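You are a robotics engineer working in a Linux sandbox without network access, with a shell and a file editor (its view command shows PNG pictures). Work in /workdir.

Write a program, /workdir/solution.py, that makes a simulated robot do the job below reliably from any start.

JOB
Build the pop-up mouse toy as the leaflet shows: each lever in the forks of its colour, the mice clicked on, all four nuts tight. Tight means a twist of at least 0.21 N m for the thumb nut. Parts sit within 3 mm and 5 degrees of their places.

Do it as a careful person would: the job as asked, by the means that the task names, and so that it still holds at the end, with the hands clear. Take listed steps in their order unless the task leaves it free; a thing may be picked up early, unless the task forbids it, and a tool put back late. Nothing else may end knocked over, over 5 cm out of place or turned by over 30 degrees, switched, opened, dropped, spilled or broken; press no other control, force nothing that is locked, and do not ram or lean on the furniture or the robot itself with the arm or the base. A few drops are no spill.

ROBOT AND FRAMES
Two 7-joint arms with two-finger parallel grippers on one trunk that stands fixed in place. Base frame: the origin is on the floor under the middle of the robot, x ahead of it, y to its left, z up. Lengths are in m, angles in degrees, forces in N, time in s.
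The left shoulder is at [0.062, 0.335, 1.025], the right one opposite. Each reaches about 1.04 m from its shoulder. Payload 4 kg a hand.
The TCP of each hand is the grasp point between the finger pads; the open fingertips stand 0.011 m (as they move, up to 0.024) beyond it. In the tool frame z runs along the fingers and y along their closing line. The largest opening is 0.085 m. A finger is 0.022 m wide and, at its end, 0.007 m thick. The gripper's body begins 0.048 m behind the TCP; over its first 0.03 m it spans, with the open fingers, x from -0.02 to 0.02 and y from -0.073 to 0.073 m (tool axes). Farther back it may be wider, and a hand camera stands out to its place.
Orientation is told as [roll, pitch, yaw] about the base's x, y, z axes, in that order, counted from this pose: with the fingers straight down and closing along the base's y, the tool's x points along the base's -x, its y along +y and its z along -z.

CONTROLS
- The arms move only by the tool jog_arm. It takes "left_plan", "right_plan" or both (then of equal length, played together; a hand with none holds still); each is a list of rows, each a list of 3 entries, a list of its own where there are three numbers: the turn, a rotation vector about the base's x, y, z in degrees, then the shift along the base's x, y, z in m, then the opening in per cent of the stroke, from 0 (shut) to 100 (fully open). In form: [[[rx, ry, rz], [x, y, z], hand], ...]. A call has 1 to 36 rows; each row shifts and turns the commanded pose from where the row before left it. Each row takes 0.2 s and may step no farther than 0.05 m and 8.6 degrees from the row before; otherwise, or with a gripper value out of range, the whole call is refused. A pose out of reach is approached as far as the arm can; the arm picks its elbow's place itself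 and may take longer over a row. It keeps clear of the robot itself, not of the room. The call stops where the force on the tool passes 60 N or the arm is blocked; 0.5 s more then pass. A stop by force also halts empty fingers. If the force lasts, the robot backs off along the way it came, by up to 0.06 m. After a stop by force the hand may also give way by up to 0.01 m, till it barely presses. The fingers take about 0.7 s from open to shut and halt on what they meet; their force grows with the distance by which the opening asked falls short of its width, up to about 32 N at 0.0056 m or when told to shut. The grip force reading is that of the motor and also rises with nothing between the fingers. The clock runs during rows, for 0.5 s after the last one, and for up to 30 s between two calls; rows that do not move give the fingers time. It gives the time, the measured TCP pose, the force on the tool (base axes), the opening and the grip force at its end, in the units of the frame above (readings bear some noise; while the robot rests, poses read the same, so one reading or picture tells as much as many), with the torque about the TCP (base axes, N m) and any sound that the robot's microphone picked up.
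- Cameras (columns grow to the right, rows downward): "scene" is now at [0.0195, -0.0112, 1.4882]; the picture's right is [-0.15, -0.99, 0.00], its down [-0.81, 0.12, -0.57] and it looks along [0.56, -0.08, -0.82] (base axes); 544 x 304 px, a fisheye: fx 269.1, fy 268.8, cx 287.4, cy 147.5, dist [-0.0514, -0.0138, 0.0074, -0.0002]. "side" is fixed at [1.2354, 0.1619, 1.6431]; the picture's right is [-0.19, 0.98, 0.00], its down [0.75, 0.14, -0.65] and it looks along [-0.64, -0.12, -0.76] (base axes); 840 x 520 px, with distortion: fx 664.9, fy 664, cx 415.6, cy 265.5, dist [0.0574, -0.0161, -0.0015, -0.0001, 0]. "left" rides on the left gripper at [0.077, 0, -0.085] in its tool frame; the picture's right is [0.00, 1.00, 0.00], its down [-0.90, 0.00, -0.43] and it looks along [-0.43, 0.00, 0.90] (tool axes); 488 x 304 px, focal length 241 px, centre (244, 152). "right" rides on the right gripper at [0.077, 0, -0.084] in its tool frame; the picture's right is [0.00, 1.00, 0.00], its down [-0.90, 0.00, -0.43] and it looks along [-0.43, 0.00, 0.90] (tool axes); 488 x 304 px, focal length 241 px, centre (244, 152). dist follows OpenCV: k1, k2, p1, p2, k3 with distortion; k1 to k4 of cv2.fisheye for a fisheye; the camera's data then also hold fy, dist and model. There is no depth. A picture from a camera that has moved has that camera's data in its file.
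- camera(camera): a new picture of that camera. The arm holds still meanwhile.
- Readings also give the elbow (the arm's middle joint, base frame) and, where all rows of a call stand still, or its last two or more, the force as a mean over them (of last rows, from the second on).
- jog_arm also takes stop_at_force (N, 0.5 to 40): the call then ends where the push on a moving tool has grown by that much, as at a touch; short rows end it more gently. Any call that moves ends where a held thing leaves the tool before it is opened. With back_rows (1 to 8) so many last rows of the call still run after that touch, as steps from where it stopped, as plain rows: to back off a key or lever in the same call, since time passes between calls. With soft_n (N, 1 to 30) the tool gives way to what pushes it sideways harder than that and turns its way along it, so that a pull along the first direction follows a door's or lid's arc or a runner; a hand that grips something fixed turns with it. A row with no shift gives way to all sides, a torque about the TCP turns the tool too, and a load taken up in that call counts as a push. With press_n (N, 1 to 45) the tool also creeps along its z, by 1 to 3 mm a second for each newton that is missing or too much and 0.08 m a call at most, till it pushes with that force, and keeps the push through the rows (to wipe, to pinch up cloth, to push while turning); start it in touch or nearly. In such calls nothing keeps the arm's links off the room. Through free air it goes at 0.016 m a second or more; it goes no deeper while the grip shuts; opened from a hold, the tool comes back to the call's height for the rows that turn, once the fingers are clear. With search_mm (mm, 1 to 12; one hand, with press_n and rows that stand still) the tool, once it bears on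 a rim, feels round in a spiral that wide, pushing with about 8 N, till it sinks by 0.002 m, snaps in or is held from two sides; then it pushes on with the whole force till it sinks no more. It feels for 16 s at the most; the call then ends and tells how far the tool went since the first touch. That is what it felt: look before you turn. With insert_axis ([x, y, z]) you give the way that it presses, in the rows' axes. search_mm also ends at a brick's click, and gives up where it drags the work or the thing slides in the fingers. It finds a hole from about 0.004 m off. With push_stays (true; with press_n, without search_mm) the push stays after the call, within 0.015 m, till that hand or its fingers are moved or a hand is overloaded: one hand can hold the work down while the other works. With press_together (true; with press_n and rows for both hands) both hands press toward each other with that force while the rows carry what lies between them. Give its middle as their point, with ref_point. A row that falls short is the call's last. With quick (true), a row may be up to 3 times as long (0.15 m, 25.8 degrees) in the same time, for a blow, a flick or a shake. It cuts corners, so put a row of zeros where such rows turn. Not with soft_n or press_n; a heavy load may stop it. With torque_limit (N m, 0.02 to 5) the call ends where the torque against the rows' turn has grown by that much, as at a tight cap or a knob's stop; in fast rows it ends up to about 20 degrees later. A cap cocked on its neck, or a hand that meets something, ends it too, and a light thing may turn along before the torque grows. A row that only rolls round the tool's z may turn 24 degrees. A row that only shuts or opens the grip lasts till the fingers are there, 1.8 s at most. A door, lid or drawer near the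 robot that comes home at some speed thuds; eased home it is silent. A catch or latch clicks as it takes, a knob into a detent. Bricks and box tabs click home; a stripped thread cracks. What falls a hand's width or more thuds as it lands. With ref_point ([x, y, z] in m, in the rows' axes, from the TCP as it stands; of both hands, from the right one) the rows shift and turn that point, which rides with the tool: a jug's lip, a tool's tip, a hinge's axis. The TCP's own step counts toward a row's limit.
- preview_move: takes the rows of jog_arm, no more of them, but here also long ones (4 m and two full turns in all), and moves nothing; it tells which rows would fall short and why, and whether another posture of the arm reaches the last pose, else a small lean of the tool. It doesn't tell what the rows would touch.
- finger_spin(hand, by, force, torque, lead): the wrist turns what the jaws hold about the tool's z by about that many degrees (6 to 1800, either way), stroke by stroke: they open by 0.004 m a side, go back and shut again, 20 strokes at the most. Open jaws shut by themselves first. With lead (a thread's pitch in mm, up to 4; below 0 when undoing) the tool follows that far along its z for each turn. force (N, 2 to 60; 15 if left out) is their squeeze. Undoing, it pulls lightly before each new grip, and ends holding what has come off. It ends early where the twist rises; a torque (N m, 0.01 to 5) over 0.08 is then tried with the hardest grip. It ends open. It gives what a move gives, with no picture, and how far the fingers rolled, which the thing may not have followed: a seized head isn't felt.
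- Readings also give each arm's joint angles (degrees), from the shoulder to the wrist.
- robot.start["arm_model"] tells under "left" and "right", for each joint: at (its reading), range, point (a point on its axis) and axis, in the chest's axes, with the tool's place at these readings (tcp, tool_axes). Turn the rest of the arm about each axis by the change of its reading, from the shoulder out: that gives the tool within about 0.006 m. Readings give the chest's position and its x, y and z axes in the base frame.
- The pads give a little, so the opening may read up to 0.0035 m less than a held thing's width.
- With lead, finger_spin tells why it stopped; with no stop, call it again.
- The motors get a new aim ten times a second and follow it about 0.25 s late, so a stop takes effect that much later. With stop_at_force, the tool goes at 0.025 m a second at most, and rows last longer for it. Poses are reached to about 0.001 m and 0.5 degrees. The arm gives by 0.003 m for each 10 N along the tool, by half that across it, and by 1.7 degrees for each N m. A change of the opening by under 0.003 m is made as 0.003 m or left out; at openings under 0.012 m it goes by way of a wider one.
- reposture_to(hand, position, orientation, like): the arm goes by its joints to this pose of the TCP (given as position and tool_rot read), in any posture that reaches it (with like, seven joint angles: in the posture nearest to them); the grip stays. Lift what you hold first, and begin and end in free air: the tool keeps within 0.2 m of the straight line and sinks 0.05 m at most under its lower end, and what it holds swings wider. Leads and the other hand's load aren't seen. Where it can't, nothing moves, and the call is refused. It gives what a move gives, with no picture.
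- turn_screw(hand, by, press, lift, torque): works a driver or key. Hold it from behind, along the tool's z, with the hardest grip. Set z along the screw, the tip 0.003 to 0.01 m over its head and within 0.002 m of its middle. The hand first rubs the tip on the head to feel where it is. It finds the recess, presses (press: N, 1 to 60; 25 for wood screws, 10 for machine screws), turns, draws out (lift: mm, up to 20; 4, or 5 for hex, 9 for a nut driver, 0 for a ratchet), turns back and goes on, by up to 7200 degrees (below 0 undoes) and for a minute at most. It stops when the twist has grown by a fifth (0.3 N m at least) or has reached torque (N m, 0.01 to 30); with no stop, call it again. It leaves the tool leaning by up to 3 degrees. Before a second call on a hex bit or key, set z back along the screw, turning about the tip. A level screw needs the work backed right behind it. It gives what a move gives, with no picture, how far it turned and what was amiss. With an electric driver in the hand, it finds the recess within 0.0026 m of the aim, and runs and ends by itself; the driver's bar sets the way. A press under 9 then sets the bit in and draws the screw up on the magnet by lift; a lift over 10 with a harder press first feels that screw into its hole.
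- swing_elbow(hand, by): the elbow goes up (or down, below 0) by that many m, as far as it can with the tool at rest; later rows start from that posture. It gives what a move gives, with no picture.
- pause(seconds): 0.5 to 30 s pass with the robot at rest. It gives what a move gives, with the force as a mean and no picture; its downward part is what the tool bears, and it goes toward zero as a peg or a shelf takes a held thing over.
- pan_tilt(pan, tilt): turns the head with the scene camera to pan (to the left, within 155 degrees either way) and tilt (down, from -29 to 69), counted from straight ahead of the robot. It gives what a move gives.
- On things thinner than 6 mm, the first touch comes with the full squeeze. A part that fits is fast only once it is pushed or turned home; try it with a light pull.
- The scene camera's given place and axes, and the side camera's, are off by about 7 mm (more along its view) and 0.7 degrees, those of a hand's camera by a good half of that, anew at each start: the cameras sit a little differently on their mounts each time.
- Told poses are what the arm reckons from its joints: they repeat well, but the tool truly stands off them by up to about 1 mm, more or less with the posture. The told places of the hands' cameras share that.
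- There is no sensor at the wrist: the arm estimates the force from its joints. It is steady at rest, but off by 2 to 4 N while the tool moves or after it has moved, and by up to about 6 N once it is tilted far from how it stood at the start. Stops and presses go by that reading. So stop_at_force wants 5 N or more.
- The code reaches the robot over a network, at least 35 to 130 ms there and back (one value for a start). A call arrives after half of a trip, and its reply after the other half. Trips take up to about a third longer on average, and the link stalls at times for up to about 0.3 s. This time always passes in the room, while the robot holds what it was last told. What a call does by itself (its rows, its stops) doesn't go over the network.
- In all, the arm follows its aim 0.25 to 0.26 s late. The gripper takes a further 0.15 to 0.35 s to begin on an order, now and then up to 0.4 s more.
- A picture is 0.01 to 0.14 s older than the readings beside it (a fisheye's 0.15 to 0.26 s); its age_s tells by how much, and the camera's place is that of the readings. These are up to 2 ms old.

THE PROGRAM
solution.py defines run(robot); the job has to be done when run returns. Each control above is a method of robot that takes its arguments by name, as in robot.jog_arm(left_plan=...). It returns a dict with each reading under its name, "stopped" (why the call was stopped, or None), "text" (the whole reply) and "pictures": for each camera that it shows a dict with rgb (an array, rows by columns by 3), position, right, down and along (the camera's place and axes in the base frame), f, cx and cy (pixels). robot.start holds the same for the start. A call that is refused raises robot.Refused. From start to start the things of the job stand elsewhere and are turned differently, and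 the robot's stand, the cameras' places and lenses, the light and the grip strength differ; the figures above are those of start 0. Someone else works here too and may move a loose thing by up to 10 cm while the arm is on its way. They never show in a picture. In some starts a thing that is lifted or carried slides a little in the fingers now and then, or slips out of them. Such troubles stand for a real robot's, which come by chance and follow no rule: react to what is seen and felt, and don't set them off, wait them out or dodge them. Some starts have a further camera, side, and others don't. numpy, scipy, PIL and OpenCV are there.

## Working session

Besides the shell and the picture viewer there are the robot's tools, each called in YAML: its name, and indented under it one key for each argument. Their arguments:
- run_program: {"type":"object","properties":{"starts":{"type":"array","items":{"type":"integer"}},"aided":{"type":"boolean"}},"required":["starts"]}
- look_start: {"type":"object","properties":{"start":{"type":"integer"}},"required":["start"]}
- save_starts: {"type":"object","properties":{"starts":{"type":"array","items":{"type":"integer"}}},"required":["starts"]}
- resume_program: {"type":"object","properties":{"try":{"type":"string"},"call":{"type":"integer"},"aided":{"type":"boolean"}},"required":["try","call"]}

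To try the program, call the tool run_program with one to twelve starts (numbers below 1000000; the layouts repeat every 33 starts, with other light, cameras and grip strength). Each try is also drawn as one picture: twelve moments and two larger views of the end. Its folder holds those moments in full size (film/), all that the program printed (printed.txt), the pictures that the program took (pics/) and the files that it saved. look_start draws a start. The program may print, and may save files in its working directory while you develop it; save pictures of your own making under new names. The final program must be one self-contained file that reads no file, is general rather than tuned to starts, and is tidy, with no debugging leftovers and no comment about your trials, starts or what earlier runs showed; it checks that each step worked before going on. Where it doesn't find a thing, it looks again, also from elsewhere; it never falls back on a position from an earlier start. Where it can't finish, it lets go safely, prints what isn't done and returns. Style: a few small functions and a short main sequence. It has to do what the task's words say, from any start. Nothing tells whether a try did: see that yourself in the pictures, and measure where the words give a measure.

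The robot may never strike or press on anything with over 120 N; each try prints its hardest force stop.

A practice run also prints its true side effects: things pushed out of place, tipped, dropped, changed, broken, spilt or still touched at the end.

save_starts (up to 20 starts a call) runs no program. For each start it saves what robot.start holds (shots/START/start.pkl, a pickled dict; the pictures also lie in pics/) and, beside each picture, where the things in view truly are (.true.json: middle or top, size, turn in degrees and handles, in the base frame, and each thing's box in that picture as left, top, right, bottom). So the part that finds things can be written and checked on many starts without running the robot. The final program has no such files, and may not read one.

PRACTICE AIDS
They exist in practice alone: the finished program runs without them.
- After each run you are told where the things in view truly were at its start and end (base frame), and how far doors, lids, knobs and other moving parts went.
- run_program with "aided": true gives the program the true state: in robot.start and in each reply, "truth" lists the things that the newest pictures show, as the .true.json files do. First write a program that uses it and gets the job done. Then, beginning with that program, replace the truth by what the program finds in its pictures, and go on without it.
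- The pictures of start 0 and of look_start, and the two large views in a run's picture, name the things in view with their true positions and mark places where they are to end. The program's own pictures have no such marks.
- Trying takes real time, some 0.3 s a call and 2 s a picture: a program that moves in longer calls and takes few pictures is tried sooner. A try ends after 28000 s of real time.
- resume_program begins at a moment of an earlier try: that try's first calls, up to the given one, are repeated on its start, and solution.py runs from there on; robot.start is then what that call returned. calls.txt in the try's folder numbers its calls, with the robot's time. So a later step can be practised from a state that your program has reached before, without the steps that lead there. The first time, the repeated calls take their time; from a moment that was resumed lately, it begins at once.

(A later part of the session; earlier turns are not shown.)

```bash
cd /workdir && cat src/e_arm.py src/f_bench.py
```

```text
# ---------------------------------------------------------------- the arms
class Mishap(Exception):
    """A step went wrong; a new try may mend it."""


class Arm:
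    UPPER, FORE, WRIST, REACH = 0.421, 0.3145, 0.3095, 0.726
    OVERHEAD = TABLE + 0.11  # nothing but the leaflet stands this high
    GIVE = 0.3 * MM  # sideways, for each newton

    def __init__(self, robot, side):
        self.robot, self.side, self.sign = robot, side, 1 if side == "left" else -1
        self.shoulder = np.array([0.061, 0.332 * self.sign, 1.025])
        self.home = hand((0.40, 0.56 * self.sign, 1.0), 180 + 25 * self.sign)
        self.reading = robot.start
        self.aim, self.opening = self.tool, 85
        self.fix, self.gains = None, None
        self.held, self.hold, self.origin, self.width = None, None, None, 0
        self.clicked = False

    @property
    def tool(self):
        roll, pitch, yaw = self.reading[f"{self.side}_tool_rot"]
        return pose(self.reading[f"{self.side}_position"], z=yaw, y=pitch, x=roll) @ pose(y=180)

    @property
    def gap(self):
        return self.reading[f"{self.side}_finger_gap"] / MM

    @property
    def flipped(self):
        """Whether the upper arm has passed over the vertical, which leaves the first joint little range."""
        return self.reading[f"{self.side}_joint angles"][1] < 0

    @property
    def force(self):
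        return np.array(self.reading[f"{self.side}_wrist_force"])

    def effort(self, T, lift=0.04):
        """How awkward each of these tool poses is; endless if it, or the pose so much higher, is out of reach."""
        x, z = T[..., :3, 0], T[..., :3, 2]
        wrist = T[..., :3, 3] - self.WRIST * z - self.shoulder
        span, raised = norm(wrist, axis=-1), norm(wrist + lift * UP, axis=-1)
        side = unit(np.cross(UP, wrist))
        bend = np.arccos(np.clip((span ** 2 + self.FORE ** 2 - self.UPPER ** 2) / (2 * span * self.FORE), -1, 1))[..., None]
        forearm = np.cos(bend) * unit(wrist) + np.sin(bend) * np.cross(side, unit(wrist))
        hinge = unit(np.cross(forearm, z))
        q5, q6 = angle(hinge, side), angle(forearm, z)
        q7, lean = angle(x, np.cross(z, hinge)), angle(z, -UP)
        twist = np.abs(wrap(heading(self.upright(T)) - heading(wrist)))
        easy = (span > 0.28) & (raised < self.REACH) & (q5 < 95) & (q6 > 12) & (q6 < 105) & (np.maximum(q7, twist) < 160)
        strain = np.maximum(raised - 0.70, 0) / 0.015 + np.maximum(-self.sign * T[..., 1, 3] - 0.25, 0) / 0.02
        cost = (lean / 22) ** 2 + (q5 / 60) ** 2 + (q7 / 120) ** 4 + strain
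        return np.where(easy, cost, np.inf)

    @staticmethod
    def upright(T):
        """The tool's x once the tool is swung to point straight down."""
        x, z = T[..., :3, 0], T[..., :3, 2]
        return x + x[..., 2:] / (1.000001 - z[..., 2:]) * (z - UP)

    def split(self, T):
        """A pose as place, swing from the vertical and twist, the last counted without passing the wrist's stop."""
        swing = unit(np.cross(-UP, T[:3, 2])) * angle(-UP, T[:3, 2])
        bearing = heading(T[:3, 3] - self.WRIST * T[:3, 2] - self.shoulder)
        return np.r_[T[:3, 3], swing, bearing + wrap(heading(self.upright(T)) - bearing)]

    def between(self, A, B):
        a, b = self.split(A), self.split(B)
        count = int(max(norm(b[:3] - a[:3]) / 0.008, norm(b[3:] - a[3:]) / 1.3)) + 2
        return [turned(hand(v[:3], v[6] + 180), v[3:6], v[:3]) for v in np.linspace(a, b, count)[1:]]

    def points(self, T, opening=0):
        """Points on the hand and its load at this pose."""
        points = hand_points(round(opening or self.opening or self.gap))
        if self.held:
            points = np.vstack([points, moved(inv(self.hold), np.vstack([self.held.shape.corners, self.held.shape.cloud]))])
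        return moved(T, points)

    def aloft(self, T):
        """The pose raised clear of the table's things."""
        return self.raised(T, max(self.OVERHEAD - self.points(T)[:, 2].min(), 0))

    def skim(self, way, relief):
        """The poses brought down to the heights that the relief asks for, with gentle slopes."""
        heights = np.array([T[2, 3] + (relief(points) - points[:, 2]).max() for T, points in zip(way, map(self.points, way))])
        return [self.raised(T, (heights - 4 * MM * np.abs(np.arange(len(way)) - k)).max() - T[2, 3]) for k, T in enumerate(way)]

    def raised(self, T, by):
        """The pose so much higher, and drawn in if it is then out of reach."""
        T = shifted(T, UP * by)
        wrist = T[:3, 3] - self.WRIST * T[:3, 2] - self.shoulder
        excess = max(norm(wrist[:2]) - np.sqrt(self.REACH ** 2 - wrist[2] ** 2), 0)
        return shifted(T, -excess * unit(wrist * [1, 1, 0]))

    def call(self, control, **options):
        self.reading = getattr(self.robot, control)(**options)
        self.clicked |= "heard: snap" in self.reading["text"]
        if self.held:
            self.held.pose = self.tool @ inv(self.hold)
        return self.reading["stopped"]

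    def follow(self, legs, step=0.047, rest=0, loaded=False, **options):
        """Runs along chains of poses; gives the reason if the arm stopped on the way."""
        rows, percent = [], round(self.opening / 0.85, 1)
        for leg in legs:
            for T, after in zip(leg, leg[1:] + [None]):
                if after is None or norm((after - self.aim)[:3, 3]) > step or norm(turn_between(self.aim, after)) > 8.2:
                    count = int(max(norm((T - self.aim)[:3, 3]) / step, norm(turn_between(self.aim, T)) / 8.2) - 1e-6) + 1
                    for left in range(count, 0, -1):
                        turn, shift = (turn_between(self.aim, T) / left).round(1), ((T - self.aim)[:3, 3] / left).round(4)
                        self.aim = shifted(turned(self.aim, turn, self.aim[:3, 3]), shift)
                        rows.append([turn.tolist(), shift.tolist(), percent])
        rows += [[[0, 0, 0], [0, 0, 0], percent]] * rest
        stopped = None
        while rows and not stopped:
            stopped = self.call("jog_arm", **{f"{self.side}_plan": rows[:36]}, **options)
            rows = rows[36:]
        off, turn = (self.tool - self.aim)[:3, 3], turn_between(self.aim, self.tool)
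        if stopped:
            self.aim = self.tool
        elif not loaded and not options:
            share = 0.4 if norm(off) < 0.004 and norm(turn) < 2.5 else 1
            self.aim = shifted(turned(self.aim, share * turn, self.aim[:3, 3]), share * off)
        return stopped

    def move(self, T, **options):
        return self.follow([self.between(self.aim, T)], **options)

    def travel(self, T, relief=None):
        """Goes to a pose over the tops of the things; with their relief, lower and slower."""
        start, end = (self.aim, T) if relief else (self.aloft(self.aim), self.aloft(T))
        way = [start] + self.between(start, end)
        way = self.skim(way, relief) if relief else [self.aloft(P) for P in way]
        stopped = self.follow([self.between(self.aim, way[0]), way[1:], self.between(way[-1], T)], 0.03 if relief else 0.047, rest=1)
        if stopped or norm((self.tool - T)[:3, 3]) > 0.005 or norm(turn_between(self.tool, T)) > 3:
            raise Mishap(stopped or f"the {self.side} arm fell short")

    def rise(self, by):
        return self.move(self.raised(self.aim, by), step=0.02, rest=1)

    def over(self, T):
        return (self.tool - T)[2, 3]

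    def press(self, T, force, depth):
        """Presses down in small steps, each set back on the plumb line through T, until a click, this force, or this depth under T."""
        idle = self.force
        for _ in range(40):
            load = self.force - idle
            if self.clicked or load[2] > force or self.over(T) < -depth:
                break
            drift = (self.tool - T)[:3, 3] - self.GIVE * load
            aim = turned(self.aim, 0.7 * turn_between(self.tool, T), self.aim[:3, 3])
            self.move(shifted(aim, np.r_[-0.8 * drift[:2], -2.2 * MM]), loaded=True)
        self.move(self.tool, step=0.008, rest=1, loaded=True)

    def set_opening(self, opening):
        self.opening = min(opening, 85)
        self.follow([], rest=3)

    def straighten(self):
        """Goes home by the joints, elbow up."""
        self.move(self.aloft(self.aim))
        with suppress(self.robot.Refused):
            self.call("reposture_to", hand=self.side, position=self.home[:3, 3].tolist(), orientation=[0, 0, -155 * self.sign],
                      like=[-34 * self.sign, 20, 0, 90, 0, 70, 0])
        self.aim = self.tool
        with suppress(Mishap):
            self.park()

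    def park(self):
        if norm((self.aim - self.home)[:3, 3]) > 0.01:
            self.travel(self.home)

    def picture(self):
        return self.robot.camera(camera=self.side)["pictures"][self.side]

    def view(self, picture, tool):
        return View(picture, camera_frame(picture) @ self.fix, self.gains, tool, round(self.gap))

    def look(self):
        return self.view(self.picture(), self.tool)

    def sweep(self, shift):
        """Views from above of this arm's half of the table."""
        self.opening, pictures, tools = 85, [], []
        for row, x in enumerate((0.74, 0.58, 0.42)):
            for y in (0.1, 0.3, 0.5)[::(-1) ** row]:
                self.travel(hand(shift + (x, y * self.sign, 0.97), 180, 25))
                pictures.append(self.picture())
                tools.append(self.tool)
        self.park()
        if self.fix is None:
            self.fix, self.gains = calibrate(pictures, tools)
        return [self.view(picture, tool) for picture, tool in zip(pictures, tools)]


# ---------------------------------------------------------------- the bench: what is where, and how to get at it
class Bench:
    def __init__(self, robot):
        self.arms = [Arm(robot, "left"), Arm(robot, "right")]
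        self.base, self.trays, self.leaflet = None, [], []
        self.loose, self.seated = [], {}
        self.clutter = None
        self.slide = np.zeros(3)  # how far the base has yet to be drawn
        self.stuck = 0  # how often the next part was not to be had; each time the fingers make do with less room
        self.shunned = []  # tool poses at which something went wrong
        self.mirages = []  # places at which a close look found nothing
        self.viewpoints = cycle([mm(0, 0, 0), mm(-60, 50, 0), mm(-30, -50, 0), mm(-80, 0, 20)])

    @property
    def things(self):
        return [*self.leaflet, *self.trays, *filter(None, [self.base]), *self.seated.values(), *self.loose]

    @property
    def guises(self):
        """What the base may look like by now."""
        return (TOY,) if LID in self.seated else (BASE, TOY)

    def lacking(self, kind):
        return sum(seat.kind is kind for seat in SEATS) - sum(thing.kind is kind for thing in self.things)

    def screens(self, thing, *views):
        return screens([t for t in self.things if t is not thing], thing.shape, thing.pose, views)

    def use(self, arm):
        for other in self.arms:
            if other is not arm:
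                other.park()
        if arm.flipped:
            arm.straighten()

    def set_base(self, T):
        for thing in [*self.seated.values(), *(t for t in self.loose if t.fast)]:
            thing.pose = T @ inv(self.base.pose) @ thing.pose
        self.base = Thing(BASE, T)

    def survey(self):
        """Looks over the whole table and finds all that is not yet built in."""
        views, shift = [], next(self.viewpoints)
        for arm in self.arms:
            self.use(arm)
            views += arm.sweep(shift)
        top, before, doubtful = Map(views, self.mirages), self.things, []
        self.loose = [t for t in self.loose if t.fast]

        def find(kind, count, known):
            earlier = [t.pose for t in before if t.kind is (BASE if kind is TOY else kind) and t not in known]
            return top.find(kind, count, known, [top.examine(kind, [T], known) for T in earlier])

        self.leaflet = find(LEAFLET, 1, []) or self.leaflet
        trays = find(RACK, 1, []) or self.trays[:1]
        self.trays = trays + (find(TRAY, 1, trays) or self.trays[1:])
        fitted = [t for t in self.seated.values() if t.kind is not BOARD]
        bases = next(filter(None, (find(kind, 1, self.leaflet + fitted) for kind in self.guises)), [])
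        if not bases or [tray.kind for tray in self.trays] != [RACK, TRAY]:
            self.trays = []
            raise Mishap("the base or a tray is not to be seen")
        self.set_base(bases[0].pose)
        seat = next(seat for seat in SEATS if seat not in self.seated)
        before += [Thing(seat.kind, shifted(self.base.pose @ seat.pose, UP * k * seat.entry)) for k in (0, 0.7)]
        for kind in PARTS:
            for thing in find(kind, self.lacking(kind), self.things):
                (self.loose if clear(thing) else doubtful).append(thing)
        rest = Map(views, self.mirages, self.things)
        for kind in PARTS:
            self.loose += rest.find(kind, self.lacking(kind), self.things, [t for t in doubtful if t.kind is kind])
        self.clutter = cKDTree(top.clutter(self.things))
        if any(t.kind is BOARD and t.middle[2] < TABLE + 0.035 for t in self.loose):  # then it hides none of the toy
            self.seated = {seat: part for seat, part in self.seated.items() if self.still_there(part, facing(views, part.middle))}

    def still_there(self, part, views):
        score, _ = shake(part.shape, part.pose, views, np.array([1, 1, 0.3, 0.3, 0.3, 0.5]), self.screens(part, *views))
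        return score > (0.53 if part.kind is SPACER else 0.33)

    def floor(self, points):
        """The height of what lies under the points: the table, a tray, the base or the fitted board."""
        def over(slab):
            return (np.abs(moved(inv(slab.pose), points)[..., :2]) < slab.shape.hulls[0].max_bound[:2]).all(-1)

        heights = [5 * over(tray) for tray in self.trays] + [14 * over(self.base)]
        if LID in self.seated:
            heights.append(78 * over(self.seated[LID]) * (points[..., 2] > TABLE + 0.07))
        return TABLE + np.max(heights, 0) * MM

    def relief(self, load):
        """Tells at what heights a load clears the things near given points, even the loose ones that someone has moved."""
        def cells(points):
            return tuple(((points[:, :2] + 1) / (5 * MM)).astype(int).T)

        def spread(clouds, reach):
            tops = np.full((500, 400), TABLE)
            for points in clouds:
                np.maximum.at(tops, cells(points), points[:, 2])
            return cv2.dilate(tops, cv2.getStructuringElement(cv2.MORPH_ELLIPSE, (reach // 5 * 2 + 1,) * 2))

        every, loose = ([t.cloud for t in things if t is not load] for things in (self.things, self.loose))
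        heights = np.maximum(spread(every + [self.clutter.data], 25) + 0.015 + load.shape.radius / 5, spread(loose, 110) + 0.005)
        unseen = 0.07 if any(map(self.lacking, PARTS)) else 0.03
        return lambda points: heights[cells(points)].clip(TABLE + unseen, Arm.OVERHEAD)

    def obstacles(self, *without):
        return cKDTree(np.vstack([t.cloud for t in self.things if t not in without]))

    def clearance(self, T, opening, obstacles):
        """How far the hand at this pose stays from the table and the obstacles."""
        solid = hand_solid(round(opening))
        corners = moved(T, solid.corners)
        points = moved(inv(T), obstacles.data[obstacles.query_ball_point(moved(T, (0, 0, -0.07)), 0.15)])
        close = points[(np.abs(points[:, 1]) < 0.085) & (points[:, 2] < 0.035)]
        return min((corners[:, 2] - self.floor(corners)).min() + 2 * MM, solid.distance(close).min(initial=0.02))

    def risk(self, T, opening, obstacles):
        """The cost of the hand's nearness to things at this pose."""
        room = self.clearance(T, opening, obstacles)
        if room < (1.5 - 0.8 * min(self.stuck, 5)) * MM:
            return np.inf
        shunned = sum(norm((T - S)[:3, 3]) < 0.015 and norm(turn_between(T, S)) < 25 for S in self.shunned)
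        near_clutter = self.clutter.query(moved(T, hand_solid(opening).corners))[0].min() < 0.008
        return max(6 - room / MM, 0) ** 2 / 8 + 2 * shunned + 2 * near_clutter

    def site(self):
        """Points over the ground that the toy needs, on its way and at its end."""
        ground = moved(self.base.pose, box(np.linspace(-105, 69, 19), np.linspace(-120, 120, 25), [0]))
        return cKDTree(np.vstack([ground + k * self.slide for k in (0, 0.5, 1)])[:, :2])

    def outside(self, points):
        """How far the points lie outside the ground that the trays span."""
        sides = ConvexHull(np.vstack([moved(t.pose, t.shape.corners)[:, :2] for t in self.trays])).equations
        return (points[..., :2] @ sides[:, :2].T + sides[:, 2]).max(-1)

    def stops(self, part, attitudes):
        """Free poses in which a part can be set down for a while."""
        spots = box(range(340, 1020, 4), range(-700, 700, 4), [0])
        points = self.obstacles(part).data
        busy = cKDTree(points[points[:, 2] > TABLE + 8 * MM, :2])
        room = np.min([busy.query(spots[:, :2], distance_upper_bound=0.05)[0].clip(0, 0.05), self.site().query(spots[:, :2])[0] - 0.02,
                       0.02 - self.outside(spots)], 0)
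        free, poses = spots[room > 0.015], []
        for T in (part.kind.resting(turn @ A, np.zeros(3)) for A in attitudes for turn in circle(30)):
            cells = (free[:, None, :2] + moved(T, part.shape.cloud[::len(part.shape.cloud) // 40])[:, :2] - spots[0, :2]) / (4 * MM)
            least = sample(room.reshape(170, 350).astype(np.float32), cells[..., ::-1]).min(1)
            merit = np.where(least > 0.012, least.clip(0, 0.035) - 0.05 * free[:, 0], -np.inf)
            for _ in range(12):
                if np.isfinite(merit.max(initial=-np.inf)):
                    spot = free[merit.argmax()]
                    merit[norm(free - spot, axis=1) < 0.05] = -np.inf
                    poses.append(shifted(T, spot + UP * self.floor(spot)))
        return poses

    def plan(self, part, goals=None, lean=60, direct=False):
        """The first move of the cheapest chain that takes a part to one of the goals, or else upright to any free spot."""
        kind, obstacles = part.kind, self.obstacles(part)
        starts, upright, lying = stances(part), [], []
        if tumbled(part):
            rolls = [a for a in (roll_of(part) - 45, roll_of(part) + 45) if abs(wrap(a)) < abs(roll_of(part)) - 20]
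            upright = [shifted(T, UP * 7 * MM) for T in self.stops(part, [pose(x=a) for a in rolls])]
        elif kind is BOARD:
            rack = self.trays[1].pose @ pose(mm(75, 0, 21))
            racks = [rack] if goals else [rack, rack @ pose(mm(48, 0, 0), y=45) @ pose(mm(-48, 0, 0))]  # let go aslant, it tips flat
            upright = [T @ turn for T in racks for turn in circle(180)]
        elif not direct:
            upright = self.stops(part, [pose()])
            lying = self.stops(part, [aim for aim, _ in starts]) if part.tilt > 45 and kind not in LEVERS else []
        stops, ends = (upright + lying, goals) if goals else (lying, upright)
        nodes = np.array([aim for aim, _ in starts] + stops + ends)
        first, last = len(starts), len(starts) + len(stops)
        tools, rough = nodes[:, None] @ kind.tools, np.array([hold.rough for hold in kind.holds])
        cost = np.array([arm.effort(tools) for arm in self.arms]) + rough
        cost[:, angle(tools[..., :3, 2], -UP) > np.where(np.arange(len(nodes)) < last, 56, lean)[:, None]] = np.inf
        cost[:, last:, rough > 0] += np.inf if goals else 0
        cost[:, :first] += [norm((tools[:first] - arm.aim)[..., :3, :], axis=(-1, -2)) / 3 for arm in self.arms]
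        cost[:, :first] += np.array([norm(turn_between(aim, part.pose)) / 20 * (kind in LEVERS) for aim, _ in starts])[:, None]
        cost += sum(2 * norm((nodes - T)[:, None, :3, 3], axis=-1) for T in (part.pose, goals[0] if goals else part.pose))
        checked = set()
        while True:
            chain = cheapest_chain(cost, first, last)
            if not chain and direct:
                raise Mishap(f"no way to grip the {kind.name}")
            if not chain:
                return self.shove(part, obstacles)
            fresh = {(node, hold) for _, start, end, hold in chain for node in (start, end)} - checked
            if not fresh:
                arm, start, end, hold = chain[0]
                return Move(self.arms[arm], kind.holds[hold].width, tools[start, hold], starts[start][1], nodes[end], tools[end, hold], end >= last)
            for node, hold in fresh:
                cost[:, node, hold] += self.risk(tools[node, hold], kind.holds[hold].width + 6, obstacles)
            checked |= fresh

    def in_the_open(self, part, obstacles):
        """Whether some hand has room to grip a part."""
        tools = stances(part)[0][0] @ part.kind.tools
        easy = (np.min([arm.effort(tools) for arm in self.arms], 0) < 8) & (angle(tools[:, :3, 2], -UP) < 50)
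        return any(self.risk(tools[k], part.kind.holds[k].width + 6, obstacles) < 1 for k in np.flatnonzero(easy))

    def shove(self, part, obstacles):
        """A push with the shut fingers that takes a hemmed-in part into the open."""
        def room(shift):
            return walls.query((cloud + shift)[:, :2])[0].min()

        def trouble(push):
            cramped = sum(max(0.005 - room(k * push), 0) for k in (0.25, 0.5, 0.75)) + max(0.016 - room(push), 0)
            return norm(push) / 6 + cramped + max(self.outside(part.middle + push), 0) / 6

        cloud = part.cloud
        bottom, top = cloud[:, 2].min(), cloud[:, 2].max()
        walls = cKDTree(obstacles.data[obstacles.data[:, 2] > bottom + 4 * MM, :2])
        pushes = [moved(turn, mm(length, 0, 0)) for turn in circle(15) for length in (12, 18, 26, 36, 50, 65, 85)]
        for push in sorted(pushes, key=trouble):
            way, target = unit(push), shifted(part.pose, push)
            if min(room(k * push) for k in np.linspace(0.3, 1, 8)) < min(room(0), 2 * MM) or not self.in_the_open(Thing(part.kind, target), obstacles):
                continue
            behind = part.middle - way * (((part.middle - cloud) @ way).max() + 0.011)
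            for z, lean, side in product(np.arange(bottom + 3 * MM, top - 5 * MM, 2 * MM)[:12], (0, 15, -15, 30, -30, 45, -45), (90, -90)):
                start = hand(np.r_[behind[:2], z], heading(way) + side, lean) @ pose(mm(0, 0, -fingertip(0)))
                path = np.linspace(start, shifted(start, push + 0.004 * way), 5)
                if all(self.risk(T, 0, obstacles) < 2 + self.stuck for T in path):
                    arm = min(self.arms, key=lambda arm: arm.effort(path, 0.05).max())
                    if arm.effort(path, 0.05).max() < 7:
                        return Move(arm, 0, start, part.pose, target, path[-1], False)
        self.stuck += 1
        raise Mishap(f"no way to move the {part.kind.name}")


Move = namedtuple("Move", "arm width pick held target put final")


def cheapest_chain(cost, first, last, toll=5.0):
    """Moves (arm, from, to, hold) from a node before first to one from last on; cost is by arm, node and hold."""
    togo = np.where(np.arange(cost.shape[1]) < last, np.inf, 0)
    for _ in range(4):
        put = cost + togo[:, None]
        pick = cost + put.min(1)[:, None]
        togo[first:last] = pick[:, first:last].min((0, 2)) + toll
    chain, node = [], pick[:, :first].min((0, 2)).argmin()
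    while node < last and np.isfinite(pick[:, node].min()):
        arm, hold = np.unravel_index(pick[:, node].argmin(), pick[:, node].shape)
        chain.append((arm, node, put[arm, :, hold].argmin(), hold))
        node = chain[-1][2]
    return chain


def roll_of(part):
    return np.degrees(np.arctan2(part.pose[2, 1], part.pose[2, 2]))


def tumbled(part):
    """Whether it is a lever on its side or back, which has to be tipped over its edge."""
    return part.kind in LEVERS and abs(roll_of(part)) > 70


def stances(part):
    """Pairs of poses: one to aim a grip at, and the one that the part has once the fingers have shut."""
    T, kind = part.pose, part.kind
    if kind in LEVERS:
        roll = (roll_of(part) + 45) % 90 - 45 if tumbled(part) else roll_of(part)
        return [(P, P) for P in (T @ pose(x=-np.clip(roll, -most, most)) for most in ((0, 10, 20, 30) if abs(roll) > 3 else (3,)))]
    if kind is MOUSE and part.tilt > 30:
        waist = pose(moved(T, mm(0, 0, 5.5)), z=heading(T[:3, 2]), y=part.tilt)  # set down 25 degrees short of upright, it rights itself
        return [(waist @ pose(y=-25) @ pose(mm(0, 0, -10)), waist @ pose(mm(0, 0, -5.5)))]
    if kind in (SPACER, NUT) and part.tilt > 45:
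        ends = [pose(T[:3, 3], z=heading(end), y=angle(end, UP)) for end in (T[:3, 2], -T[:3, 2])]
        return [(P @ pose(mm(0, 0, 9), y=-5) @ pose(mm(0, 0, -9)), P) for P in ends]
    return [(T, T)]
```

```bash
cd /workdir && cat src/g_job.py
```

```text
# ---------------------------------------------------------------- looking closely
def levelled(T):
    return pose(T[:3, 3], z=heading(T[:3, 0]))


def see_base(bench, view):
    """Finds the base anew in a close view."""
    guess = levelled(bench.base.pose)
    guess[2, 3] = TABLE
    guesses = [turned(guess, UP * turn, view.tool[:3, 3]) for turn in (0, -2.5, 2.5)]
    for kind in bench.guises:
        others = [t for t in bench.screens(bench.base, view) if kind is BASE or t.kind is not BOARD]
        seen = settle(kind, guesses, [view], others, play=2, lift=0.4)
        if likely(seen):
            return bench.set_base(seen.pose)
    raise Mishap("the base has moved")


def see_stud(bench, arm, seat, view):
    """Places the base by the tip of one stud, since the board has play on them."""
    guess = bench.base.pose @ pose(seat.pose[:3, 3] * [1, 1, 0])
    seen = fit(STUD_TIP, guess, [view], (0.7, 0.7, 0.02, 0.02, 0.02, 0.02), [arm.held], (2, 1.5, 1.2))
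    bench.set_base(shifted(bench.base.pose, (seen - guess)[:3, 3]))


def see_loose(bench, part, view):
    """A part as a close view shows it, set flat on its floor if it is near that."""
    kind, others = part.kind, bench.screens(part, view)
    floor, bottom = bench.floor(part.middle), part.cloud[:, 2].min()
    ground = np.r_[part.middle[:2], floor if bottom < floor + 7 * MM else bottom]
    guess = levelled(part.pose) if kind is SPACER and part.tilt < 25 else part.pose
    guesses = [[guess]] + [[kind.resting(T, ground) for T in turns] for turns in (STANDING, ON_FLANK, ON_NOSE) if kind is MOUSE]
    seen = max((settle(kind, poses, [view], others, lift=1) for poses in guesses), key=lambda thing: thing.score - thing.tilt / 1800)
    level = seen.tilt < 9 and kind not in LEVERS
    flat = kind.resting(levelled(seen.pose) if level else seen.pose, np.r_[seen.middle[:2], bench.floor(seen.middle)])
    drop, sight = (moved(flat, kind.shape.middle) - seen.middle)[2], seen.middle - view.eye
    if abs(drop) > 5 * MM:
        return seen
    flat = fit(kind.shape, shifted(flat, sight * [1, 1, 0] * drop / sight[2]), [view], (3, 3, 0.1, 0.3, 0.3, 5), others, (2, 1.5, 1.2))
    return Thing(kind, flat, seen.score)


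def see_fitted(bench, part, seat, view):
    """A part on its seat: quite home, unless a higher or crooked pose fits the view clearly better."""
    see_base(bench, view)
    kind, home, others = part.kind, nearest(seat_poses(bench, seat), part.pose), bench.screens(part, view)
    snug = settle(kind, [home], [view], others, play=0.8, lift=0.05, tilt=1.5 if kind is MOUSE else 0.3)
    guesses = [shifted(home, UP * k * seat.entry) for k in (0, 0.5, 1)]
    proud = settle(kind, guesses, [view], others, play=1.2, lift=1.5, tilt=4 if kind in LEVERS else 1)
    return snug if snug.score > proud.score - 0.05 else proud


def see_part(bench, part, view):
    seat = seat_of(bench, part)
    seen = see_fitted(bench, part, seat, view) if seat else see_loose(bench, part, view)
    if not likely(seen):
        part.fast = False
        bench.mirages += [] if seat else [part.middle]
        raise Mishap(f"the {part.kind.name} is not where it was")
    part.pose = seen.pose


def see_around(bench, part, view):
    """Places what lies beside a part by the same view, since the grip depends on the gaps between them."""
    for thing in bench.trays + bench.loose:
        if thing is not part and thing.distance(part.cloud).min() < 0.025 and not seat_of(bench, thing):
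            seen = settle(thing.kind, [thing.pose], [view], bench.screens(thing, view), lift=1, tilt=0.2)
            if seen.score > 0.62 and thing.distance(seen.cloud).max() < 0.008:
                thing.pose = seen.pose


def see_held(arm, view):
    """Measures how the part sits in the fingers: as it was gripped, unless another pose fits the view clearly better."""
    def seen(T, pitch):
        T = fit(part.shape, T, [view], (1, 0.5, 1, pitch / 2, pitch, 4 if part.kind is MOUSE else 0.7), about=about, axes=tool[:3, :3])
        return Thing(part.kind, T, likeness(part.shape, T, [view])[0])

    part, tool = arm.held, arm.tool
    about = moved(tool, mm(0, 0, 18))
    spins = (0, -10, 10, -20, 20, -30, 30) if part.kind is MOUSE else (0,)
    starts = [shifted(turned(part.pose @ pose(z=spin), tool[:3, 1] * pitch, about), -UP * sag * MM)
              for sag, pitch, spin in product((0, 3, 6), (0, -6, 6), spins)]
    kept, slid = seen(part.pose, 0.4), max((seen(T, 1.5) for T in starts), key=lambda thing: thing.score)
    doubt = 0.03 + 3 * norm(slid.middle - kept.middle)
    held = kept if kept.score > slid.score - doubt else slid
    if held.score < 0.38:
        raise Mishap(f"the {part.kind.name} sits askew in the fingers")
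    part.pose, arm.hold = held.pose, inv(held.pose) @ tool


def see_mounted(bench, part, seat, view):
    """Measures how a part lies in the play of its seat."""
    local = inv(bench.base.pose) @ part.pose
    guess = bench.base.pose @ pose(np.r_[local[:2, 3], seat.pose[2, 3]], z=heading(local[:3, 0]))
    part.pose = fit(part.shape, guess, [view], (1, 1, 0.02, 0.02, 0.02, 2), bench.screens(part, view), (2, 1.5, 1.2), axes=guess[:3, :3])


# ---------------------------------------------------------------- taking and setting down
def perch(bench, arm, T):
    """A pose over T from which the open hand can look without touching anything."""
    obstacles = bench.obstacles()
    for height in np.arange(0.05, 0.15, 0.01):
        P = arm.raised(T, height)
        if bench.clearance(P, 85, obstacles) > 0.012 - 1e-6 or height > 0.135:
            return P


def elbow_room(bench, part, T, width):
    """The opening with which the fingers pass a part and keep off its neighbours."""
    obstacles = bench.obstacles(part)
    room = min(bench.clearance(T, width + 6, obstacles), 3 * MM) - 0.3 * MM
    openings = range(width + 6, width + (7 if part is bench.base else 15), 2)
    return max(opening for opening in openings if bench.clearance(T, opening, obstacles) > room)


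def approach(bench, part, *wishes):
    """Looks at a part from over the place of the grip, until the planned move holds good."""
    move = bench.plan(part, *wishes)
    for looks in range(4):
        arm, aimed = move.arm, move.pick
        bench.use(arm)
        arm.opening = 85
        bench.shunned.append(aimed)
        arm.travel(perch(bench, arm, aimed))
        bench.shunned.pop()
        if looks < 3:
            view = arm.look()
            if view.bare(part.cloud, bench.screens(part, view)).mean() > 0.3:
                see_part(bench, part, view)
            see_around(bench, part, view)
            move = bench.plan(part, *wishes)
        if move.arm is arm and norm((move.pick - aimed)[:3, 3]) < 0.025 and norm(turn_between(aimed, move.pick)) < 35:
            return move


def descend(bench, arm, part, T, opening):
    """Brings the fingers down beside a part."""
    bench.shunned.append(T)
    arm.opening = opening
    arm.move(arm.raised(T, max((arm.aim - T)[2, 3], 0.03)), rest=3)
    arm.move(shifted(T, 0.025 * unit(UP - T[2, 1] * T[:3, 1])), step=0.02)
    if arm.move(T, step=0.004, stop_at_force=7):
        if arm.over(T) > 3 * MM:
            raise Mishap(f"the fingers met something beside the {part.kind.name}")
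        arm.rise(1.5 * MM)


def grip(bench, arm, part, T, width):
    arm.width = width
    descend(bench, arm, part, T, elbow_room(bench, part, T, width))
    arm.set_opening(0)
    if not -5 < arm.gap - width < 3.5:
        raise Mishap(f"the fingers missed the {part.kind.name}")
    bench.shunned.pop()


def nudge(bench, arm, part, move):
    descend(bench, arm, part, move.pick, 0)
    arm.move(move.put, step=0.003, stop_at_force=7)
    arm.move(shifted(arm.aim, 3 * MM * unit((move.pick - move.put)[:3, 3])))
    arm.rise(0.035)
    part.pose = move.target


def carry(bench, arm, T):
    """Carries the held part low over the table, so that it does not bounce away if it slips out."""
    arm.travel(T, bench.relief(arm.held))
    if arm.gap < arm.width - 6:
        raise Mishap(f"the {arm.held.kind.name} slipped out")


def let_go(bench, arm):
    part, arm.held = arm.held, None
    arm.set_opening(elbow_room(bench, part, arm.tool, arm.width))
    back = arm.aim @ pose(mm(0, 0, -12))
    arm.follow([[back], [arm.raised(back, 0.023)]], step=0.012, rest=1)


def set_down(bench, arm, target, T):
    """Sets the held part on a free spot, with the tool near T."""
    part = arm.held
    drop = arm.points(T, arm.width + 4)[:, 2].min() - bench.floor(target[:3, 3]) - 0.3 * MM
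    carry(bench, arm, arm.raised(T, 0.03 - min(drop, 0)))
    if arm.move(shifted(T, -UP * drop), step=0.003, stop_at_force=6):
        arm.rise(1 * MM)
    let_go(bench, arm)
    if angle(target[:3, 2], UP) < 20:
        part.pose = target


def fetch(bench, part, *wishes):
    """Takes a part with a hold that suits a goal; first frees it, or changes the hold on the table, if need be."""
    for _ in range(7):
        move = approach(bench, part, *wishes)
        arm = move.arm
        if not move.width:
            nudge(bench, arm, part, move)
            continue
        grip(bench, arm, part, move.pick, move.width)
        arm.held, arm.hold, arm.origin, arm.clicked = part, inv(move.held) @ move.pick, move.pick, False
        if move.final:
            return move
        set_down(bench, arm, move.target, move.put)
    raise Mishap(f"the {part.kind.name} does not come right")


def put_aside(bench, part):
    move = fetch(bench, part)
    set_down(bench, move.arm, move.target, move.put)
    if part.tilt > 20 or part.kind is BOARD:
        raise Mishap(f"the {part.kind.name} has been tipped over and is to be found anew")


# ---------------------------------------------------------------- the steps of the leaflet
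TORQUE = 0.36  # N m, for the nuts
FEELERS = [moved(turn, mm(r, 0, 0)) for r, step in ((0, 360), (1.1, 60), (2.1, 30), (3.1, 30)) for turn in circle(step)]


def nearest(poses, T):
    return min(poses, key=lambda P: norm(P - T))


def seat_poses(bench, seat):
    place = bench.seated[seat.on].pose @ inv(seat.on.pose) if seat.on in bench.seated else bench.base.pose
    return [place @ seat.pose @ turn for turn in seat.turns]


def misfit(bench, part, seat):
    """How far a part is from its seat: across and up (m), and turned (degrees)."""
    off = inv(nearest(seat_poses(bench, seat), part.pose)) @ part.pose
    lean = angle(off[:3, 2], UP)
    return norm(off[:2, 3]), off[2, 3], min(lean, 180 - lean) if seat.kind in (SPACER, NUT) else norm(turn_between(np.eye(4), off))


def seat_of(bench, part):
    """The free seat on which a part is already, if not yet home."""
    for seat in SEATS:
        if seat.kind is part.kind and seat not in bench.seated and part.tilt < 25:
            across, up, _ = misfit(bench, part, seat)
            if across < (0.015 if part.fast else 0.006) and -0.007 < up < seat.entry + 0.004:
                return seat


def make_room(bench):
    """Clears the toy's ground, and draws the base near enough for the hands to stand upright over its studs."""
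    def reached(shift):
        def easy(seat, arms):
            tools = np.array([shifted(T, shift + UP * seat.entry) for T in seat_poses(bench, seat)])[:, None] @ seat.kind.tools
            tools = tools[angle(tools[..., :3, 2], -UP) < 3]
            return min(arm.effort(tools, 0.035).min() for arm in arms) < 1.8
        return all(easy(seat, bench.arms) for seat in STEPS[4]) and easy(LID, bench.arms[1:])

    if bench.stuck % 4 == 3:
        bench.stuck, bench.slide = bench.stuck + 1, mm(40, 0, 0)
        draw_base(bench)
        raise Mishap("the toy has been pushed back to show what lies under its paddles")
    shifts = [mm(-x, 0, 0) for x in (0, *range(10, 190, 5))]
    bench.slide = next((shift for shift in shifts if reached(shift + mm(8, 0, 0) * shift.any())), shifts[-1])
    for part in sorted(bench.loose, key=lambda part: -part.middle[2]):
        near = bench.site().query(part.cloud[:, :2])[0].min() < (0.004 if part.kind in LEVERS else 0.018)
        behind = moved(inv(bench.base.pose), part.middle)[0] > 0.07 and bench.slide[0] < -0.02
        if near and not behind and part.kind is not BOARD and not seat_of(bench, part):
            put_aside(bench, part)
    if bench.slide.any():
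        draw_base(bench)


def draw_base(bench):
    move = bench.plan(bench.base, [bench.base.pose], direct=True)
    arm, hold = move.arm, inv(bench.base.pose) @ move.pick
    bench.use(arm)
    arm.opening = 85
    arm.travel(arm.aloft(move.pick))
    see_base(bench, arm.look())
    grip(bench, arm, bench.base, bench.base.pose @ hold, move.width)
    arm.move(shifted(arm.aim, bench.slide), step=0.008, rest=1, loaded=True)
    arm.move(arm.tool, rest=1, loaded=True)
    bench.set_base(levelled(arm.tool @ inv(hold)))
    arm.set_opening(move.width + 6)
    arm.move(arm.aloft(arm.aim), step=0.02)
    arm.set_opening(85)
    see_base(bench, arm.look())
    bench.slide = np.zeros(3)


def line_up(bench, arm, seat, target):
    """Brings the held part over its seat by sight; gives the tool's pose for the seated part."""
    carry(bench, arm, arm.aloft(shifted(target @ arm.hold, UP * seat.hover)))
    for _ in range(3):
        view = arm.look()
        see_held(arm, view)
        see_base(bench, view)
        if seat.on:
            see_mounted(bench, bench.seated[seat.on], seat.on, view)
        if seat.kind is NUT:
            see_stud(bench, arm, seat, view)
        T = nearest(seat_poses(bench, seat), target) @ arm.hold
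        hover = shifted(T, UP * seat.hover)
        if norm((hover - arm.tool)[:3, 3]) < 0.012:
            break
        if arm.move(hover, step=0.02, rest=1):
            raise Mishap(f"the {seat.name} was lost over its seat")
    return T


def lower(arm, seat, T):
    """Lowers the held part into its seat; where it catches at the mouth, feels round for the way in."""
    heights = [seat.entry] * 2
    for offset in FEELERS:
        arm.move(shifted(T, offset + UP * (seat.entry + 0.004)), step=0.01, rest=1)
        arm.move(shifted(T, offset + UP * max(seat.entry - 0.02, -2 * MM)), step=0.0015, stop_at_force=6)
        if arm.gap < arm.width - 6:
            raise Mishap(f"the {seat.name} slipped out")
        if arm.over(T) < seat.bite + min(sorted(heights)[-2] - seat.entry, 2.5 * MM):  # the part may hang lower than it seemed
            return shifted(T, offset)
        heights.append(arm.over(T))
    raise Mishap(f"the {seat.name} does not go in")


def slide_home(bench, arm, seat, T):
    """Slides a part down its seat; where it sticks, a little aside and harder."""
    for force, offset, turn in zip(range(7, 22), FEELERS, cycle((0, 0.3, -0.3, 0))):
        if arm.over(T) > 2 * MM:
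            aside = shifted(turned(T, UP * turn, T[:3, 3]), 0.7 * offset)
            arm.move(shifted(aside, UP * (arm.over(T) + MM)))
            arm.move(shifted(aside, -UP * MM), step=0.003, stop_at_force=force)
    arm.move(arm.tool, loaded=True)
    let_go(bench, arm)


def click_home(bench, arm, seat, T):
    """Pushes a mouse on until it clicks; what the grip cannot push, the shut fingertips do."""
    part = arm.held
    arm.move(shifted(T, UP * arm.over(T)), step=0.002, rest=1)
    if not part.fast:
        arm.press(T, 35, 3 * MM)
    nose = moved(T @ inv(arm.hold), mm(0, 0, 27.5))
    let_go(bench, arm)
    if not part.fast and not arm.clicked:
        T = shifted(T, nose - moved(T, mm(0, 0, fingertip(0))))
        arm.set_opening(0)
        arm.move(shifted(T, UP * 0.012), step=0.01, rest=1)
        arm.press(T, 47, 4 * MM)
        part.fast = abs(arm.over(T)) < 2.5 * MM
        arm.rise(3 * MM)
        arm.set_opening(30)
        arm.rise(0.01)
    part.fast |= arm.clicked


def screw_home(bench, arm, seat, T):
    """Spins a nut down until it is tight on the board; one that jams higher up is first undone. The strokes may drag the base."""
    def spin(by, **limit):
        stopped = arm.call("finger_spin", hand=arm.side, by=by, lead=1.25 * np.sign(by), **limit)
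        arm.aim = arm.tool
        return stopped or ""

    part, start, jammed = arm.held, arm.tool, arm.held.fast
    for _ in range(7):
        if jammed:
            spin(-540)
        stopped = spin(1800, torque=TORQUE)
        jammed = "torque" in stopped and min(arm.over(T), arm.over(start) + 9 * MM) > 4.5 * MM
        if stopped and not jammed:
            break
        if arm.over(T) < 2 * MM:
            arm.rise(2 * MM - arm.over(T))
    part.fast, arm.held = "torque" in stopped and not jammed, None
    bench.set_base(shifted(bench.base.pose, (arm.tool - start)[:3, 3] * [1, 1, 0]))
    arm.set_opening(arm.width + 12)
    arm.rise(0.035)


def inspect(bench, arm, part, seat):
    """Looks at a part that was just fitted; tells whether it sits as it should."""
    part.pose = nearest(seat_poses(bench, seat), part.pose)
    arm.opening = 85
    arm.move(perch(bench, arm, shifted(arm.aim, -UP * 0.035)), rest=3)
    see_part(bench, part, arm.look())
    across, up, turn = misfit(bench, part, seat)
    return max(across, up) < 3 * MM and turn < 3.5 and (part.fast or part.kind not in (MOUSE, NUT))


def build(bench, seat, finish):
    """Brings a part of the right kind to a seat and fits it there."""
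    parts = [part for part in bench.loose if part.kind is seat.kind]
    if not parts:
        bench.stuck += 1
        raise Mishap(f"no {seat.kind.name} is to be seen")
    part = min(parts, key=lambda part: norm(part.middle - moved(bench.base.pose, seat.pose[:3, 3])))
    if tumbled(part) or part.kind in (MOUSE, BOARD) and part.tilt > 30:
        put_aside(bench, part)
    for _ in range(3):
        goals = seat_poses(bench, seat)
        mending = part.kind in (MOUSE, SPACER, NUT) and seat_of(bench, part) is seat
        if mending:
            part.pose = shifted(levelled(part.pose), UP * max(-misfit(bench, part, seat)[1], 0))
        move = fetch(bench, part, [nearest(goals, part.pose)] if mending else goals, seat.lean, mending)
        arm, T = move.arm, move.put
        if not mending:
            T = lower(arm, seat, line_up(bench, arm, seat, move.target))
        arm.origin = None
        finish(bench, arm, seat, T)
        if inspect(bench, arm, part, seat):
            bench.loose.remove(part)
            bench.seated[seat], bench.stuck = part, 0
            return
    raise Mishap(f"the {seat.name} does not sit right")


def assemble(bench):
    make_room(bench)
    for step, finish in zip(STEPS, (slide_home, click_home, slide_home, slide_home, screw_home)):
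        for seat in step:
            if seat not in bench.seated:
                build(bench, seat, finish)


def clear_hands(bench):
    """Puts back what a hand still carries, and takes both hands home."""
    for arm in sorted(bench.arms, key=lambda arm: -norm(arm.aim - arm.home)):
        origin, arm.origin = arm.origin, None
        if arm.held and origin is not None and arm.gap > arm.width - 6:
            with suppress(Mishap):
                set_down(bench, arm, origin @ inv(arm.hold), origin)
        arm.held = None
        arm.set_opening(max(arm.opening, arm.gap + 6))
        arm.straighten()


def run(robot):
    bench, setbacks = Bench(robot), Counter()
    while len(bench.seated) < len(SEATS) and setbacks[len(bench.seated)] < 10:
        try:
            clear_hands(bench)
            bench.survey()
            assemble(bench)
        except (Mishap, robot.Refused, ValueError) as trouble:
            setbacks[len(bench.seated)] += 1
            print(f"Looking over the table again: {trouble}.")
    clear_hands(bench)
    undone = [seat.name for seat in SEATS if seat not in bench.seated]
    print("Not fitted: " + ", ".join(undone) if undone else "The toy is built.")
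```

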